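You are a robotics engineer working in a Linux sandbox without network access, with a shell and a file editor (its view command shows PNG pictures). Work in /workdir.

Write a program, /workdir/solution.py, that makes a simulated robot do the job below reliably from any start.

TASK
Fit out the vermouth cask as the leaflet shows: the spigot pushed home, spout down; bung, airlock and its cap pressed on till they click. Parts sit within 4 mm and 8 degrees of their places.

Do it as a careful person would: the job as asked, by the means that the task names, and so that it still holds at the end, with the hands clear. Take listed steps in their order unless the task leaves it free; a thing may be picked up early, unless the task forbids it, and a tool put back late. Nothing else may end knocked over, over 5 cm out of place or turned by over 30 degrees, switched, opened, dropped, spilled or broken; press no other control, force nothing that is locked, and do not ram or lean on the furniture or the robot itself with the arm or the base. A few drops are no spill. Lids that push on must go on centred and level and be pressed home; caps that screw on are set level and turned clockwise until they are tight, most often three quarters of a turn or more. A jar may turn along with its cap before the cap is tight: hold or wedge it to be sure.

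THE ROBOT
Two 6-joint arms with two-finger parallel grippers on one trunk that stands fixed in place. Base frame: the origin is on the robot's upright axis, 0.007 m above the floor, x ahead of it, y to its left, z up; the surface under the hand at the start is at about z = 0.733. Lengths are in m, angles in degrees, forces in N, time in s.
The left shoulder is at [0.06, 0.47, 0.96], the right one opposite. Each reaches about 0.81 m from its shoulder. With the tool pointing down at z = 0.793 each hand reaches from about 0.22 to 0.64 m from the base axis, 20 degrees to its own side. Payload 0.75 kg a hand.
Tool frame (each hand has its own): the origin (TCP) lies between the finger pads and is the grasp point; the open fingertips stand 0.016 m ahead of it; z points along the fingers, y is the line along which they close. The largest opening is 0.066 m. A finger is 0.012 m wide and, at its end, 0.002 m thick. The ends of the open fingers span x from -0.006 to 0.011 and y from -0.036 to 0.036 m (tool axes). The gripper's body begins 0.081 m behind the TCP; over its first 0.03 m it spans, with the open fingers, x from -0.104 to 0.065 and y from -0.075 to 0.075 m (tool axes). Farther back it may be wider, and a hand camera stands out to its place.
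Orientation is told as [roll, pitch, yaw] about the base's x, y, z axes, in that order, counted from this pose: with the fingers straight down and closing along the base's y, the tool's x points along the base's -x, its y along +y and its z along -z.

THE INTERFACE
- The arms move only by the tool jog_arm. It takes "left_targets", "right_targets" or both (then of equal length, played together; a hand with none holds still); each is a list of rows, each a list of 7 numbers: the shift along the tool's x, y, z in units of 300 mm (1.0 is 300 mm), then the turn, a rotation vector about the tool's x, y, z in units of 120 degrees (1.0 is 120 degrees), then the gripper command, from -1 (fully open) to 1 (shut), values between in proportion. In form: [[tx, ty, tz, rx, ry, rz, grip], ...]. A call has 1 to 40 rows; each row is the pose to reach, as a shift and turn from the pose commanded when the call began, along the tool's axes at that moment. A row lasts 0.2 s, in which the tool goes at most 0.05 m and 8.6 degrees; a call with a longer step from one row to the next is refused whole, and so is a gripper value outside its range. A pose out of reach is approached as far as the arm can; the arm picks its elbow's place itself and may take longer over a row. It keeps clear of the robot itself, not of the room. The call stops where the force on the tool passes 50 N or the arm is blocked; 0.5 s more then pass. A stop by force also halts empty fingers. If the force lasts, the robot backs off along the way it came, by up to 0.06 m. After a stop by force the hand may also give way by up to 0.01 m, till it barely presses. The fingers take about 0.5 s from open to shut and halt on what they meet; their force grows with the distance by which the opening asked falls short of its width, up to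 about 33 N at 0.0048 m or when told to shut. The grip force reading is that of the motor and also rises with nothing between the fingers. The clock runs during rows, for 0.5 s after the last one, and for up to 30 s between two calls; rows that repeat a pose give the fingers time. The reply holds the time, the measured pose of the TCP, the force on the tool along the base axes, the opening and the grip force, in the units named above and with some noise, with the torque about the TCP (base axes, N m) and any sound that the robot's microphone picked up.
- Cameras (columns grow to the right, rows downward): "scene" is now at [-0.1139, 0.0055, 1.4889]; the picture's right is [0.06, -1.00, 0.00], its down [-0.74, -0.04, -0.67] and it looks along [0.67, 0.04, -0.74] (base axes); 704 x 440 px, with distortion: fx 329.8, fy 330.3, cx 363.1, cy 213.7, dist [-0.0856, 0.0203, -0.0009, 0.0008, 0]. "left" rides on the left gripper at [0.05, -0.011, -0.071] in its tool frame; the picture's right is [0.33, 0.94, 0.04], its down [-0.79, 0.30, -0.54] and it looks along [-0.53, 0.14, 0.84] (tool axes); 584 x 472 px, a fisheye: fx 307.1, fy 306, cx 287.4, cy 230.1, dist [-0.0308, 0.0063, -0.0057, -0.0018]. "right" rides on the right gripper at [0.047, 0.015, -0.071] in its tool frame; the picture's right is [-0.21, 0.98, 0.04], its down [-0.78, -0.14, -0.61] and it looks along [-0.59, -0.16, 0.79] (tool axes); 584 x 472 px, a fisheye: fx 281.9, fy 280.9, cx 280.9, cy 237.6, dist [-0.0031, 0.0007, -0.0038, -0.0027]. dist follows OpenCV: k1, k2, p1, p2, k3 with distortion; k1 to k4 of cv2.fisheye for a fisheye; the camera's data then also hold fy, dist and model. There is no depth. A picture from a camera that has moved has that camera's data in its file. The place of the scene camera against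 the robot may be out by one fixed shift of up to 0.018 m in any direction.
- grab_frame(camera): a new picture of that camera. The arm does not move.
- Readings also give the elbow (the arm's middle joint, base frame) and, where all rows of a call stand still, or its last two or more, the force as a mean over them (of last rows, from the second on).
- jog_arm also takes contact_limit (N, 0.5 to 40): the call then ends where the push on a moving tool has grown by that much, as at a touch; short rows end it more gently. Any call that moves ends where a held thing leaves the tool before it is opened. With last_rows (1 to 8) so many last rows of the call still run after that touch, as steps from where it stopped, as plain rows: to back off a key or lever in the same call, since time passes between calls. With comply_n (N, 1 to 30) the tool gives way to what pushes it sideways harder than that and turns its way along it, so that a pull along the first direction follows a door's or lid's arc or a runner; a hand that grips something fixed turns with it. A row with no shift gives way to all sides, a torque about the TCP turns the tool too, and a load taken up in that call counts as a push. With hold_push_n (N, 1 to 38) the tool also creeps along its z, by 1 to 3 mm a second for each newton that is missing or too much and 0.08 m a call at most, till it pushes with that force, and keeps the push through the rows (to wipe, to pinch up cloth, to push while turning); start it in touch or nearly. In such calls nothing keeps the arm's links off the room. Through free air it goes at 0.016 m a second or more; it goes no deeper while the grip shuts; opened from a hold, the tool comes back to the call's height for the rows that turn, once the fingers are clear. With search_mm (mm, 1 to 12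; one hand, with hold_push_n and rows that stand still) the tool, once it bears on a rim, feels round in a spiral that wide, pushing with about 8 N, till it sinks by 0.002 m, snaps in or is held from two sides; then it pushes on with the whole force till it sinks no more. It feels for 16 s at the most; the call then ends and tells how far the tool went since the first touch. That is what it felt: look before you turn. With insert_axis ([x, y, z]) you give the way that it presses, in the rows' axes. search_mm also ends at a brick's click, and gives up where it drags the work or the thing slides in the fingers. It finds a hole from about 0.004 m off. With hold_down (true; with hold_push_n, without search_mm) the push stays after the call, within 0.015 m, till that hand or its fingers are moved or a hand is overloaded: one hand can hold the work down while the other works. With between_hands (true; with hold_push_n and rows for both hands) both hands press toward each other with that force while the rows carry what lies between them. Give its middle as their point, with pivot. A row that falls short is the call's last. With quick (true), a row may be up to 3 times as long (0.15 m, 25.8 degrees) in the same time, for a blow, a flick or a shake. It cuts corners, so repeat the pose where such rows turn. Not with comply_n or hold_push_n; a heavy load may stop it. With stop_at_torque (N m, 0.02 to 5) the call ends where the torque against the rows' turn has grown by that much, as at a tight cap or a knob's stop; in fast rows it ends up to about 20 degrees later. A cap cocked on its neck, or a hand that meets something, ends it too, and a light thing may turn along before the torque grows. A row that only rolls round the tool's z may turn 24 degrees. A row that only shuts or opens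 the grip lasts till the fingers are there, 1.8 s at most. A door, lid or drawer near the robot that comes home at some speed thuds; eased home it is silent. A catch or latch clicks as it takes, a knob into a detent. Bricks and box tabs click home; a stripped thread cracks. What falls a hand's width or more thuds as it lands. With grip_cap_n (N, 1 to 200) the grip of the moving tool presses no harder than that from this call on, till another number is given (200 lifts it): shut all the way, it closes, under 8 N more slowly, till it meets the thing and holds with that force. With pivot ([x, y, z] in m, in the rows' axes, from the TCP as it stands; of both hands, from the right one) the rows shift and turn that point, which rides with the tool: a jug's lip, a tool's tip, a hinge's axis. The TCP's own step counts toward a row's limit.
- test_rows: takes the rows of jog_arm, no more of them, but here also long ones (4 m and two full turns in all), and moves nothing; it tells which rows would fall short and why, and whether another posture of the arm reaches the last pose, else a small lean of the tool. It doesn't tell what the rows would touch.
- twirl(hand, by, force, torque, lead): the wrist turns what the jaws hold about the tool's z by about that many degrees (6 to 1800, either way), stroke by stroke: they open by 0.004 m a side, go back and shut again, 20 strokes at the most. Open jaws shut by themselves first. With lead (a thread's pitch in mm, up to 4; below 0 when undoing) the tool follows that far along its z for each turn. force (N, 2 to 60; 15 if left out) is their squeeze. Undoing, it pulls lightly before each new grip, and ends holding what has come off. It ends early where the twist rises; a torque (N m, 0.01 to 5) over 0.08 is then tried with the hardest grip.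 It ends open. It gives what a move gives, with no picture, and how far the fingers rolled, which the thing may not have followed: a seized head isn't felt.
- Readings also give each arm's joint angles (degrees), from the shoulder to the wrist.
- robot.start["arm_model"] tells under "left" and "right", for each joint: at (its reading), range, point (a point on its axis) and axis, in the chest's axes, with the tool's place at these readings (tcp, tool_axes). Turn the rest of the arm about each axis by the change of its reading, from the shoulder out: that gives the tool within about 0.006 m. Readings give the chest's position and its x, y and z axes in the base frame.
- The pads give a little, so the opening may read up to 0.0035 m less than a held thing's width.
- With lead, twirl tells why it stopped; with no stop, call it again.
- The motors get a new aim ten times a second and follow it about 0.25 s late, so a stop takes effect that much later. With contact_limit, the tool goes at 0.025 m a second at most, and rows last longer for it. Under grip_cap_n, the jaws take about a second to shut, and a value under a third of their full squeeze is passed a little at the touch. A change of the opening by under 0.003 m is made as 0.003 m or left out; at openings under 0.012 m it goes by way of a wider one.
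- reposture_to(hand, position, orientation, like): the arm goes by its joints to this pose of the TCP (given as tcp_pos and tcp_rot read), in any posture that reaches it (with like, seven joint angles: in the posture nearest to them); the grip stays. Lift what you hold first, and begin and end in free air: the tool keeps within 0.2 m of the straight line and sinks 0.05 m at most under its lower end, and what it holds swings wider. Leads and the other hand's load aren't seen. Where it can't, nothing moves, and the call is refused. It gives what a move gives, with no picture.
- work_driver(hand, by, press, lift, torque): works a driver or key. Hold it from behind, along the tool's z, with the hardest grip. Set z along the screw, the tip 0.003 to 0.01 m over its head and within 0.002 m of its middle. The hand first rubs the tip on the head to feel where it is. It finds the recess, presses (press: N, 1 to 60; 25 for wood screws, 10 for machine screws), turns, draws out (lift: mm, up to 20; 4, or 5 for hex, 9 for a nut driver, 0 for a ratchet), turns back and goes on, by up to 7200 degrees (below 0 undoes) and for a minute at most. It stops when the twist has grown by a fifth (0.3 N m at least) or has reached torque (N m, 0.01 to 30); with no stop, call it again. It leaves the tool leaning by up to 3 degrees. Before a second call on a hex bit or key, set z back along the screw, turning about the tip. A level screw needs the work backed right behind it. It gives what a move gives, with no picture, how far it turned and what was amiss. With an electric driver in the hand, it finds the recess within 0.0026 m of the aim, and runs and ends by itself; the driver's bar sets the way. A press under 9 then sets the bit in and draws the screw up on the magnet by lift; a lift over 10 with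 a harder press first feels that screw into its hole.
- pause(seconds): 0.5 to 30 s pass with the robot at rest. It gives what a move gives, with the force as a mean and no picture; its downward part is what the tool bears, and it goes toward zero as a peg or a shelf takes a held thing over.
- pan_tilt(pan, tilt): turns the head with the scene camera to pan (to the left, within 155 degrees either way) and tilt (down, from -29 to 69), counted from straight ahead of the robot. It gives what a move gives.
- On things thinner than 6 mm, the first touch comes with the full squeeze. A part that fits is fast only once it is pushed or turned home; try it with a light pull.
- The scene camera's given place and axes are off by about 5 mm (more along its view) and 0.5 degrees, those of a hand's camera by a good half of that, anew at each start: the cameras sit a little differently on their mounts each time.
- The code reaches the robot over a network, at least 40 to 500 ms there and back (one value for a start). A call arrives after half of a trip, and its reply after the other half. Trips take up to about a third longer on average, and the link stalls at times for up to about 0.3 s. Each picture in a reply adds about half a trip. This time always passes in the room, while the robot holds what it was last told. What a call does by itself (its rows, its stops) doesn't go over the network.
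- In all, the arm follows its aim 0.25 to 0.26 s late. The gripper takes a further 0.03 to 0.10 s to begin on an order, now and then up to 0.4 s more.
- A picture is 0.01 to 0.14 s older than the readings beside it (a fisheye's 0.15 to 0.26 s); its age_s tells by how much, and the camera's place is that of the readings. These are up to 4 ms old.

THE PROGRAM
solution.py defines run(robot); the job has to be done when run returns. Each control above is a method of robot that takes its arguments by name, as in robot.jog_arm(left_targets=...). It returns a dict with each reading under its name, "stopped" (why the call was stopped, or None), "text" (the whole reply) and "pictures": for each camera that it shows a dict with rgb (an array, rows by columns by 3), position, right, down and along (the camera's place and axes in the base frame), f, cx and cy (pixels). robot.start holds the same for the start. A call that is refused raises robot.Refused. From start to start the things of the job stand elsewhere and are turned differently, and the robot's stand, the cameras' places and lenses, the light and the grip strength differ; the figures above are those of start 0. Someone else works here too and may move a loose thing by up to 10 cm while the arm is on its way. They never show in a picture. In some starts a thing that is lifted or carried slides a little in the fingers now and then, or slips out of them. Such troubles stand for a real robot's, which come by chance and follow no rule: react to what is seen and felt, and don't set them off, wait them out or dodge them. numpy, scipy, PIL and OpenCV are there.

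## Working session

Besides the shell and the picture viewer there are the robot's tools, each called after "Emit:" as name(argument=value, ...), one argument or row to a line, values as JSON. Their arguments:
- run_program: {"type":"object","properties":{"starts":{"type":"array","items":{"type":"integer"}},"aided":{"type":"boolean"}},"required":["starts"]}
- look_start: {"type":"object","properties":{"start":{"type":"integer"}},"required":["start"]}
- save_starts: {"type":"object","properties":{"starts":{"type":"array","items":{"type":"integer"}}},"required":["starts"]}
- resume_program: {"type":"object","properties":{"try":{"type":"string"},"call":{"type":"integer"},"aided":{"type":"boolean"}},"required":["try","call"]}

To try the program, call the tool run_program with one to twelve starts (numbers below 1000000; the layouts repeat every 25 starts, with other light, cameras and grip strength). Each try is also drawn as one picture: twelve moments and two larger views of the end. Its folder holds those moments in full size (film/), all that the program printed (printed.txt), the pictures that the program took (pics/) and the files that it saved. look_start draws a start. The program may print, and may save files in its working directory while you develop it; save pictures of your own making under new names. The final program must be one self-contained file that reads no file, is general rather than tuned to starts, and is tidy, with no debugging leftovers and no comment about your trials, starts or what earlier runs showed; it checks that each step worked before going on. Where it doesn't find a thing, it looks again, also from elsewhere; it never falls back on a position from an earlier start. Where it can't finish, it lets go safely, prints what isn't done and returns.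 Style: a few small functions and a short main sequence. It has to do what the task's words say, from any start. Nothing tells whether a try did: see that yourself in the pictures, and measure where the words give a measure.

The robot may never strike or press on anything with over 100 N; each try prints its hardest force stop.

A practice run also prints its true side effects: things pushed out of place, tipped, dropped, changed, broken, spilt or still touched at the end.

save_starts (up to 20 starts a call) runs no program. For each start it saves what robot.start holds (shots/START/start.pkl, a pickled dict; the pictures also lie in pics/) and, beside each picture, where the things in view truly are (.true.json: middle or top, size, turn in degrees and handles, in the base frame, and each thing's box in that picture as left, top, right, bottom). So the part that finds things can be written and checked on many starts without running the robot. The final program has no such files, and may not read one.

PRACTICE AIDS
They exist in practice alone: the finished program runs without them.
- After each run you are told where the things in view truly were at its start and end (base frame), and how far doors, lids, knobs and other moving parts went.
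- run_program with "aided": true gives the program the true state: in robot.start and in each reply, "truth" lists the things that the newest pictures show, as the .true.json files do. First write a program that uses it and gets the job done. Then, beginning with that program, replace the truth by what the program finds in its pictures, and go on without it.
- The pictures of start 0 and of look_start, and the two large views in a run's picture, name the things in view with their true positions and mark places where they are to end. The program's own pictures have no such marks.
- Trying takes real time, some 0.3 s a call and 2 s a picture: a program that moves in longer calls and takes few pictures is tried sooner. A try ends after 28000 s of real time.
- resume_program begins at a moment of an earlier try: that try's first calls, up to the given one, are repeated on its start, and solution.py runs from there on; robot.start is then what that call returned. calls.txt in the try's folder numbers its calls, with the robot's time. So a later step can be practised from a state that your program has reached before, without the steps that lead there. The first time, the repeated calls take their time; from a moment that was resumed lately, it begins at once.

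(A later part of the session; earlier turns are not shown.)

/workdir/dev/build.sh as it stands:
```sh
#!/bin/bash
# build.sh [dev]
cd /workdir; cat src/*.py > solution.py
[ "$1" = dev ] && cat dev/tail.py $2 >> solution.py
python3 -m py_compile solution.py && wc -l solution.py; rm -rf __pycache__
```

Emit:
resume_program(
  try="074_start2014",
  call=326,
  aided=true,
)

```text
start 2014: the program ran to its end; ended at 762 s after 0 calls; force stops 0; side effects: vc key is still touched; picture: runs/075_start2014/film.png
truly, at the start (base frame, m): vermouth cask middle [0.347, 0.046, 0.837], turned 180.0 degrees; wooden spigot middle [0.366, 0.335, 0.764], turned -120.0 degrees; spigot handle middle [0.32, -0.237, 0.763], turned 3.0 degrees; copper drip cup middle [0.273, 0.309, 0.756], turned 9.0 degrees; airlock float middle [0.613, -0.064, 0.768], turned -93.0 degrees; bored bung middle [0.203, -0.276, 0.756], turned -91.0 degrees; airlock body middle [0.498, -0.016, 0.762], turned -50.0 degrees; airlock cap middle [0.295, -0.307, 0.756], turned -60.0 degrees; fittings block middle [0.419, -0.267, 0.782], turned -151.0 degrees; tap rest middle [0.486, 0.225, 0.763], turned -90.0 degrees; leaflet middle [0.684, 0.194, 0.873], turned -99.0 degrees
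truly, at the end (base frame, m): vermouth cask middle [0.348, 0.046, 0.837], turned 179.0 degrees; wooden spigot middle [0.348, 0.111, 0.811], turned 179.0 degrees; spigot handle middle [0.505, -0.053, 0.925], turned -41.0 degrees; copper drip cup middle [0.347, 0.145, 0.768], turned 165.0 degrees; airlock float middle [0.613, -0.064, 0.768], turned -93.0 degrees; bored bung middle [0.203, -0.276, 0.756], turned -91.0 degrees; airlock body middle [0.498, -0.016, 0.762], turned -50.0 degrees; airlock cap middle [0.295, -0.307, 0.756], turned -60.0 degrees; fittings block middle [0.419, -0.267, 0.782], turned -151.0 degrees; leaflet middle [0.684, 0.194, 0.873], turned -99.0 degrees; tap rest middle [0.486, 0.225, 0.763], turned -90.0 degrees
t: 761.5
left_tcp_pos: [0.499, -0.0459, 0.9426]
left_tcp_rot: [-21.3, -61.6, -26.2]
left_ft_force: [12.7, -8.8, -12.8]
left_wrist_torque: [0.08, 0.23, -0.34]
left_gripper_width: 0.0073
left_grip_force: 33.1
left_joint angles: [49.4, 37.2, 0.0, 78.8, 60.9, 0.7, -50.2]
left_elbow: [0.2088, 0.2959, 1.163]
left hand out of reach, approached as far as the arm can: row 12 (row 12: the arm can't take that pose from this posture; short by 0.021 m and 5.0 degrees)
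right_tcp_pos: [0.2526, -0.4278, 1.0708]
right_tcp_rot: [-3.4, 1.4, 2.6]
right_ft_force: [8.6, 1.2, 3.3]
right_wrist_torque: [0.16, -0.4, 0.04]
right_gripper_width: 0.0493
right_grip_force: 0.1
right_joint angles: [15.3, -29.3, 0.0, 115.6, -3.0, 95.9, 12.4]
right_elbow: [-0.032, -0.4951, 1.251]
left joints allow a turn about the tool's z of: [360.0, -340.0]
chest position: [0.0, 0.0, 0.9601]
chest axes: [[1.0, 0.0, 0.0], [0.0, 1.0, 0.0], [0.0, 0.0, 1.0]]
head pan, tilt: [11.9, 53.2]
```

```bash
cd /workdir/dev; ./build.sh
```

```text
1569 solution.py
```

```bash
cd /workdir; ls; wc -l solution.py src/*.py
```

```text
dev
pics
runs
shots
solution.py
src
start0
  1569 solution.py
    84 src/10_geometry.py
   137 src/20_shapes.py
    43 src/25_parts.py
   205 src/30_arm.py
   131 src/40_vision.py
   110 src/45_calibration.py
   200 src/50_finding.py
   220 src/60_planning.py
   184 src/70_scene.py
   255 src/80_skills.py
  3138 total
```

```bash
cd /workdir; cat src/30_arm.py; cat src/60_planning.py
```

```text
# -------------------------------------------------------------------------------- arms

JOINT_AXES = np.array([Z, Y, Y, Z, Y, Z])
LINKS = np.array([0 * Z, 0 * Z, 59.55 * X + 300 * Z, 300 * Z, 0 * Z, 199.7 * Z])
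JOINT_RANGE = np.array([[-172, -100, 22, -172, -101, -172], [172, 68, 174, 172, 122, 172]]) * DEG
STIFFNESS = np.array([43, 230, 280, 78, 90, 10]) * 1e3
WEIGHTS = [(1, (40, 0, 204), 8), (2, (0, 0, 188), 7), (5, (-10, 0, -130), 9)]
FINGERS_DOWN = spin(Y, np.pi)
OPEN, PINCH = 66, np.array([2.7, 0, 10.5])
FINGER = np.r_[box((-2, 7.5), (0, 2), [16.5]), box((-20, 22.5), [4], [-32]), box((-20, 21), [27.5], [-37]),
               box((-23, 29), (5, 26.5), [-70])]
FINGERS = {side: Shape(FINGER * [1, side, 1]) for side in (1, -1)}


def chain(base, joints):
    """The frame after each joint; the last one is the tool's."""
    frames = [base]
    for index, (link, axis) in enumerate(zip(LINKS, JOINT_AXES)):
        frames.append(frames[-1] @ pose(link, joints[..., index, None] * axis))
    return frames[1:]


class Arm:
    """One arm, in its true joint angles: the readings plus the calibrated offsets."""

    def __init__(self, robot, side):
        self.robot, self.side = robot, side
        self.sign = 1 if side == 'left' else -1
        self.shoulder = np.array([60, 470 * self.sign, 960.])
        self.errors, self.heading, self.grip = np.zeros((3, 6)), np.zeros(6), OPEN
        self.load, self.grasp, self.last_touched = None, None, None
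        self.read(robot.start)
        self.stated_mount = inv(self.stated) @ camera_pose(robot.start['pictures'][side])
        self.reset_aim()

    def tool_at(self, joints):
        return chain(self.base, joints)[-1]

    def stated_at(self, readings):
        return chain(pose(self.shoulder), readings)[-1]

    def postures(self, tool):
        """Both elbow-up joint solutions for tool poses; NaN where out of reach."""
        upper, lower, hand = norm(LINKS[[2, 3, 5]], axis=1)
        crank = np.arctan2(LINKS[2, 0], LINKS[2, 2])
        tool = inv(self.base) @ tool
        x, y, z = np.moveaxis(apply(tool, -hand * Z), -1, 0)
        cosine = (x * x + y * y + z * z - upper ** 2 - lower ** 2) / (2 * upper * lower)
        bend, waist = np.arccos(np.clip(cosine, -1, 1)), np.arctan2(y, x)
        lean = np.arctan2(np.hypot(x, y), z) - np.arctan2(lower * np.sin(bend), upper + lower * cosine)
        wrist = spin(Y, -lean - bend) @ spin(Z, -waist) @ tool
        both = np.array([np.stack([waist, lean - crank, bend + crank,
                                   np.arctan2(flip * wrist[..., 1, 2], flip * wrist[..., 0, 2]),
                                   flip * np.arccos(np.clip(wrist[..., 2, 2], -1, 1)),
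                                   np.arctan2(flip * wrist[..., 2, 1], -flip * wrist[..., 2, 0])], -1)
                         for flip in (1, -1)])
        return np.where(np.abs(cosine)[..., None] < 1, both, np.nan)

    def solve(self, tools):
        """Joint angles along a run of tool poses that begins near the present posture."""
        path = [self.joints]
        for options in np.swapaxes(self.postures(np.asarray(tools)), 0, 1):
            if np.isnan(options).any():
                raise Setback('the way is out of reach')
            path.append(options[norm(options - path[-1], axis=1).argmin()])
        return np.array(path[1:])

    def torques(self, joints, link, point, force):
        """The joint torques of a force that acts at a point of a link."""
        frames = np.array(chain(self.base, joints))
        axes = np.einsum('nij,nj->ni', frames[:, :3, :3], JOINT_AXES)
        levers = apply(frames[link], point) - frames[:, :3, 3]
        return np.cross(axes, levers) @ force * (np.arange(6) <= link)

    def lag(self, joints):
        """How far the aim must lead each joint against weight and friction."""
        load = sum(self.torques(joints, link, point, -weight * Z) for link, point, weight in WEIGHTS) / 1e3
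        friction = np.array([.15, .4, .38, .15, .2, .15]) + np.array([0, .1, 0, 0, 0, 0]) * np.abs(load)
        sag = np.array([0, .14, 0, 0, 0, 0]) + np.array([0, .16, .085, .7, .5, 0]) * load
        return (self.heading * friction - sag) * DEG

    @property
    def joints(self):
        return self.reading + self.offset

    @property
    def tool(self):
        return self.tool_at(self.joints)

    @property
    def mount(self):
        return self.stated_mount @ nudge(self.errors[2])

    @property
    def base(self):
        return pose(self.shoulder) @ nudge(self.errors[0])

    @property
    def offset(self):
        return self.errors[1]

    def ask(self, control, **arguments):
        try:
            reply = getattr(self.robot, control)(**arguments)
        except self.robot.Refused as reason:
            raise Setback(reason) from None
        if self.last_touched and re.search('^heard.*(snap|click)', reply['text'], re.MULTILINE):
            self.last_touched.snapped = True
        return reply

    def read(self, reply):
        turn = Rotation.from_euler('xyz', reply[self.side + '_tcp_rot'], degrees=True).as_rotvec()
        self.stated = pose(np.array(reply[self.side + '_tcp_pos']) * 1e3, turn) @ FINGERS_DOWN
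        angles = np.array(reply[self.side + '_joint angles']) * DEG
        angles[::2] *= -self.sign
        self.reading = self.sharpen(np.delete(angles, 2), self.stated)
        self.width = reply[self.side + '_gripper_width'] * 1e3
        if self.load:
            self.load.pose = self.tool @ self.grasp

    def sharpen(self, joints, tool):
        """Refine rounded joint readings by the finer reading of the tool's pose."""
        here, scale = inv(self.stated_at(joints)), np.repeat([1, 1 / DEG], 3)
        slope = twist(here @ self.stated_at(joints + 1e-5 * np.eye(6))) * scale * 1e5
        return joints + np.linalg.solve(slope @ slope.T + np.eye(6) / DEG ** 2, slope @ (twist(here @ tool) * scale))

    def reset_aim(self):
        """Hold the present posture by an absolute command, so that the commanded pose is known."""
        self.heading = np.zeros(6)
        aim = self.aim_for(self.joints)
        tool, like = self.stated_at(aim), np.insert(aim, 2, 0) / DEG
        like[::2] *= -self.sign
        turn = Rotation.from_matrix((tool @ FINGERS_DOWN)[:3, :3]).as_euler('xyz', degrees=True)
        self.read(self.ask('reposture_to', hand=self.side, position=(tool[:3, 3] / 1e3).tolist(),
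                           orientation=turn.tolist(), like=like.tolist()))
        self.aim = aim

    def aim_for(self, joints, force=0 * Z, point=0 * Z):
        """The command that holds a posture while a point of the tool pushes with a force."""
        return joints - self.offset + self.lag(joints) + self.torques(joints, 5, point, force) / STIFFNESS

    def follow(self, path):
        """Move through joint postures."""
        aims, self.goal = [self.aim], self.joints
        for joints in path:
            self.heading = np.clip(self.heading + (joints - self.goal) / (.15 * DEG), -1, 1)
            aims += self.steps(aims[-1], self.aim_for(joints))
            self.goal = joints
        self.play(aims[1:])
        if norm((self.tool - self.tool_at(self.goal))[:3, 3]) > 25:
            self.reset_aim()
            raise Setback(f'the {self.side} arm fell short')

    def steps(self, start, end):
        """Aims from start to end, close enough together to be rows."""
        for count in range(1, 200):
            aims = np.linspace(start, end, count + 1)
            tools = self.stated_at(aims)
            way = twist(inv(tools[:-1]) @ tools[1:])
            if norm(way[:, :3], axis=1).max() < 40 and norm(way[:, 3:], axis=1).max() < 8 * DEG \
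                    and np.abs(end - start).max() < 10 * DEG * count:
                return list(aims[1:])

    def play(self, aims):
        """Send the arm through these aims, and let it come to rest."""
        aims = np.array(aims + aims[-1:] * 2)
        for batch in np.array_split(aims, len(aims) // 22 + 1):
            rows = twist(inv(self.stated_at(self.aim)) @ self.stated_at(batch)) / np.repeat([300, 120 * DEG], 3)
            rows = np.c_[rows, np.full(len(rows), 1 - 2 * self.grip / OPEN)]
            reply = self.ask('jog_arm', **{self.side + '_targets': rows.tolist()})
            self.read(reply)
            self.aim = self.reading if reply['stopped'] else batch[-1]
            if reply['stopped']:
                self.reset_aim()
                raise Setback(reply['stopped'])

    def line(self, tool, step=15):
        self.follow(self.solve(glide(self.tool, tool, step)))

    def settle(self, tool, within=1.5):
        """Go straight to a pose, and correct until the readings agree with it."""
        self.line(tool, 10)
        for _ in range(3):
            if norm(twist(inv(tool) @ self.tool) * np.repeat([1, 40], 3)) < within:
                break
            self.line(tool)

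    def push(self, force, point=0 * Z):
        """Bear with a force on whatever keeps this point of the tool from its last goal."""
        self.heading = np.zeros(6)
        self.play(self.steps(self.aim, self.aim_for(self.goal, force, point)))

    def set_grip(self, width):
        self.grip = min(width, OPEN)
        self.play([self.aim])

    def look(self):
        return View(self, self.ask('grab_frame', camera=self.side)['pictures'][self.side])


def camera_pose(picture):
    axes = np.array([picture['right'], picture['down'], picture['along']]).T
    return pose(np.array(picture['position']) * 1e3, Rotation.from_matrix(axes).as_rotvec())


# ---------------------------------------------------------------------------- planning

FINGER_BALLS = np.concatenate([np.linspace(tip, base, 9) for tip, base in [
    ((-.5, 1, 15.5, 1), (-17, 10, -33, 7)), ((6, 1, 15.5, 1), (21, 10, -33, 7)), ((2.5, 1, 15.5, 1), (2, 17, -35, 13))]]
    + [box((-9, 14), [16], (-45, -62), [15])])
HAND_BALLS = np.r_[FINGER_BALLS, FINGER_BALLS * [1, -1, 1, 1],
                   box((-8, 6), range(-60, 61, 15), [-86], [15]), box((-19, 17), (-72, 72), (-94, -77), [4]),
                   box([-96], (-10, 10), [-107], [16]), box([-77], (-10, 10), [-116], [16]),
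                   [(-52, 0, -123, 15), (-20, 3, -115, 24), (0, 3, -115, 24), (0, 0, -150, 36), (0, 0, -180, 30), (0, 0, -200, 32)]]
JAW_TRAVEL = np.outer(np.sign(HAND_BALLS[:, 1]) * (HAND_BALLS[:, 2] > -70), Y / 2)
FOREARM_BALLS = box([0], [0], range(0, 300, 30), [34])
PITCHES = np.arange(-130, 131, 10) * DEG
BACK_OFF, LIFT, PLAY = 45, 35, 16


def hand_balls(widths):
    return HAND_BALLS[:, :3] + np.multiply.outer(np.minimum(widths, OPEN), JAW_TRAVEL)


def clearance(arm, joints, widths, things, load=np.zeros((0, 3))):
    """For each posture, the least gap between the things and the hand, its camera, its load or the forearm."""
    frames = chain(arm.base, joints)
    centres = np.concatenate([apply(frames[5], hand_balls(widths)), apply(frames[5], [apply(arm.mount, -11 * Z), *load]),
                              apply(frames[2], FOREARM_BALLS[:, :3])], -2)
    radii = np.r_[HAND_BALLS[:, 3], 14, np.zeros(len(load)), FOREARM_BALLS[:, 3]]
    return np.min([(thing.distance(centres, 70) - radii).min(-1) for thing in things], axis=0)


def rate(arm, tools, widths, things):
    """Cost and postures of short runs of tool poses (stations x runs), with the jaws' widths."""
    options = arm.postures(np.array(tools))
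    margins = np.minimum(options - JOINT_RANGE[0], JOINT_RANGE[1] - options)
    strain = np.exp(-np.abs(margins) / (8 * DEG)).sum(3) + 2 * np.exp(-(options[..., 4] / (14 * DEG)) ** 2)
    strain += np.exp((32 - options[..., 2] / DEG) / 8)  # a stretched arm has no reach to spare
    swing = np.abs(np.diff(options, axis=1)).max((1, 3), initial=0)
    costs = np.where((margins > 0).all((1, 3)) & (swing < 1), strain.max(1) + swing ** 2, np.inf)
    postures = np.where((costs[0] <= costs[1])[:, None], *np.nan_to_num(options))
    costs = costs.min(0)
    for joints, width in zip(postures, np.broadcast_to(widths, postures.shape[:2])):
        fine = np.isfinite(costs)
        if fine.any():
            gaps = clearance(arm, joints[fine], width[fine], things)
            costs[fine] += np.where(gaps > .5, 2.5 / (np.abs(gaps) + .5), np.inf)
    return costs, postures


def arch(arm, ends, shifts):
    """A smooth way between two postures, drawn towards the places that lie so far off their own."""
    options = np.nan_to_num(arm.postures(pose(shifts) @ arm.tool_at(ends)) - ends)
    pulls = np.clip(ends + options[norm(options, axis=2).argmin(0), [0, 1]].clip(-1, 1), *JOINT_RANGE)
    knots = np.array([ends[0], *pulls.repeat(2, 0), ends[1]])[:, None]
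    share = np.linspace(0, 1, int(np.abs(np.diff(knots, axis=0)).sum(0).max() / (5 * DEG)) + 5)[:, None]
    while len(knots) > 1:
        knots = knots[:-1] + np.diff(knots, axis=0) * (share - .1 * np.sin(2 * np.pi * share))
    return knots[0]


def route(arm, goal, things):
    """A clear way through joint space: straight if it can be, else arched as little as needed."""
    ends = np.array([arm.joints, goal])
    load = apply(arm.grasp, arm.load.shape.corners[::3] * arm.load.scale) if arm.load else []
    room = clearance(arm, ends, arm.width, things, load)
    for ample, height in product((18, 10, 5), np.linspace(0, 350, 150)):
        path = arch(arm, ends, height * DICE.normal(Z, .4, (2, 3)))
        dense = ndimage.zoom(path, (2.5, 1), order=1, mode='nearest')
        places = arm.tool_at(dense)[:, :3, 3]
        needed = np.minimum(ample, (room - 3 + .1 * norm(places[:, None] - places[[0, -1]], axis=2)).min(1))
        if (clearance(arm, dense, arm.width, things, load) > needed).all():
            return path[1:]
    raise Setback(f'no clear way for the {arm.side} arm')


def grasps(scene, thing, odd=False):
    """Tool poses in a thing's frame that pinch it across its axis, with their widths and costs; odd ones lie in between.

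    Thin holds cost more where the fingers hide them from the camera, as do loose holds and those like failed ones."""
    turn, lean, shallow = DICE.uniform(0, [15 * DEG, 10 * DEG, 6]) * odd
    ways = [(azimuth + turn * (sides is AROUND), height * thing.scale, width * thing.scale, bite - shallow, pitch + lean)
            for azimuth, (height, width, bite, sides), pitch in product(AROUND, HOLDS[thing.name], PITCHES) if azimuth in sides]
    azimuths, heights, widths, bites, pitches = np.transpose(ways)
    tools = pose(np.outer(heights, Z)) @ spin(Z, azimuths) @ spin(Y, pitches) @ FINGERS_DOWN @ pose(np.outer(bites, Z) - PINCH)
    gaps = (thing.distance(apply(thing.pose @ tools, hand_balls(widths + 5))) - HAND_BALLS[:, 3]).min(1)
    distrust = sum(1.5 * np.exp(-norm((tools[:, 2] - tool[2]) * [2, 2, 2, .1], axis=1) ** 2)
                   for other, tool in scene.letdowns if other is thing)
    looseness = shallow / 4 + (bites.max() - bites) / 8 + 3 * (heights < 10)
    costs = (widths < 12) * np.exp(.3 + pitches / (25 * DEG)) + looseness + distrust
    return tools, widths, np.where(gaps > 2, costs, np.inf)


def pushes(cask):
    """Like grasps, but for setting the spread fingertips before the cask's head, low enough not to tip it."""
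    heights, tilts, rolls = np.transpose(list(product((70, 85, 100), AROUND[1:6], ALONG_Y)))
    tips = pose((np.outer(heights, Z) - 98 * X) * cask.scale) @ spin(Y, -tilts) @ spin(Z, rolls)
    tools, widths = tips @ FINGERS_DOWN @ pose(-FINGER[0] * Z), np.full(len(tips), 26)
    gaps = (cask.distance(apply(cask.pose @ tools, hand_balls(widths + PLAY))) - HAND_BALLS[:, 3]).min(1)
    return tools, widths, np.where(gaps > 2, heights / 50, np.inf)


@dataclass
class Stop:
    """Ways for one arm to hold a part at one place; indexing picks one of them."""
    arm: Arm
    place: np.ndarray
    cost: np.ndarray
    tool: np.ndarray        # in the part's frame
    width: np.ndarray
    backed_off: np.ndarray  # the posture with the open hand clear of the part
    lifted: np.ndarray      # the posture with the part clear of the place

    def __getitem__(self, index):
        return Stop(self.arm, self.place, *(ways[index] for ways in list(vars(self).values())[2:]))


def rate_stop(arm, thing, family, places, things, pressed=False):
    """Rate the grasps on a part that is taken or left at the first of the places, and moved by the others."""
    tools, widths, costs = family
    held = np.array(places)[:, None] @ tools
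    tilt = np.arccos(np.clip(-held[..., 2, 2].max(0), -1, 1))
    fine, postures = np.isfinite(costs) & (tilt < 95 * DEG), np.zeros((len(places) + 3, len(tools), 6))
    looking_up = np.maximum(0, -held[0, :, 2, 0])
    costs = np.where(fine, costs + tilt ** 2 + looking_up * (1 + 2 * pressed * looking_up), np.inf)
    approach = [held[0, fine] @ pose(-back * Z) for back in (BACK_OFF, BACK_OFF / 2, 0)]
    jaws = [widths[fine] + PLAY] * 3 + [widths[fine]] * len(places)
    extra, postures[:, fine] = rate(arm, [*approach, *held[:, fine]], jaws, things)
    costs[fine] += extra + pressed * np.exp((58 - postures[2, fine, 2] / DEG) / 12)
    count = len(tools) // min(thing.shape.turns, len(AROUND))
    best = costs.reshape(-1, count).argmin(0) * count + np.arange(count)
    return Stop(arm, places[0], costs, tools, widths, postures[0], postures[-1])[best]


def lifting(place, way=LIFT * Z):
    return pose(np.outer([0, .5, 1], way)) @ place


def ease_of_taking(scene, thing, tries=30):
    """The least cost of taking a loose part, and the grasps for it; in a tight spot, odd ones are tried too."""
    options, places = [], lifting(thing.pose)
    while len(options) < tries and all(cost > 6 for cost, _ in options):
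        family = grasps(scene, thing, odd=bool(options))
        options.append((min(rate_stop(arm, thing, family, places, scene.around(thing)).cost.min() for arm in scene.arms), family))
    return min(options, key=lambda option: option[0])


def table_places(scene, thing):
    """For each of a part's stances, its usual one first, poses in which it could be set down."""
    for stance in sorted(stances(thing), key=lambda stance: round(abs(stance[2, 2] - PARTS[thing.name].stands))):
        yaws = [0] if thing.shape.turns == ROUND and abs(stance[2, 2]) > .99 else AROUND[::4]
        yield [pose(spot, yaw * Z) @ stance for spot, yaw in product(scene.free_spots(thing), yaws)]


def first_leg(scene, thing, family, stopovers, limit):
    """Start and end of the first leg on the easiest way to the seat, and whether that leg gets there.

    Sets of stopovers are added until a way is within the limit. A part that is not round may go in askew."""
    part, seat, nodes, tolls = PARTS[thing.name], scene.seat(thing), [], []

    def add(places, toll, pressed=False):
        nodes.append([rate_stop(arm, thing, family, places, scene.around(thing), pressed) for arm in scene.arms])
        tolls.append(toll)

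    add(lifting(thing.pose), 0)
    rolls = [0] if thing.shape.turns == ROUND else np.arange(-90, 91, 15) * DEG
    for roll in rolls:
        add(lifting(seat @ spin(Z, roll), (part.depth + 15) * seat[:3, 2]), 2 * bool(roll) + 2 * abs(roll), part.snaps)
    for places in stopovers:
        for place in places:
            add(lifting(place), 4)
        costs = np.array([np.r_[left.cost, right.cost] for left, right in nodes])
        legs = np.array([(costs + row).min(1) + tolls for row in costs])
        totals, previous = sparse.csgraph.dijkstra(legs, indices=0, return_predecessors=True)
        goal = end = 1 + totals[1:1 + len(rolls)].argmin()
        if totals[goal] < limit:
            while previous[end]:
                end = previous[end]
            return *easiest(zip(nodes[0], nodes[end]))[1:], end == goal


def plan_carry(scene, thing):
    """A leg straight to the seat if there is an easy one, else the first of a way over the table."""
    for attempt in range(15):
        if leg := first_leg(scene, thing, grasps(scene, thing, odd=attempt > 0), [[]], 11):
            return leg
    for attempt in range(5):
        family = grasps(scene, thing, odd=True) if attempt else ease_of_taking(scene, thing)[1]
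        if leg := first_leg(scene, thing, family, table_places(scene, thing), np.inf):
            return leg
    raise Setback(f'no hand can take the {thing.name} to its seat')


def easiest(legs):
    """Cost, start and end of the easiest of some legs, each a pair of stops, with its best grasp."""
    options = [(np.inf, None, None)]
    for start, end in legs:
        grasp = (start.cost + end.cost).argmin()
        options.append((start.cost[grasp] + end.cost[grasp], start[grasp], end[grasp]))
    return min(options, key=lambda option: option[0])


def plan_aside(scene, thing, later):
    """Start and end of a leg to a place on the table that is in the open now and in the later scene, if there is one."""
    family, things = ease_of_taking(scene, thing)[1], scene.around(thing)
    starts = [rate_stop(arm, thing, family, lifting(thing.pose), things) for arm in scene.arms]
    for places in table_places(later, thing):
        cost, *leg = easiest((start, rate_stop(start.arm, thing, family, lifting(place), things + later.around(thing)))
                             for start, place in product(starts, places))
        if cost < np.inf:
            return leg


def plan_shift(scene, thing, family, place, pressed=False):
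    """Start and end of a leg, if there is one, that slides or turns a thing towards a place as far as one grasp allows."""
    things, way = scene.around(thing), glide(thing.pose, nearest_alike(place, thing), 40)
    for count in range(len(way), 0, -1):
        places = [thing.pose, *way[:count]]
        cost, *leg = easiest((rate_stop(arm, thing, family, places, things, pressed),
                              rate_stop(arm, thing, family, places[::-1], things)) for arm in scene.arms)
        if cost < (25 if count > 1 else np.inf):
            return leg
```

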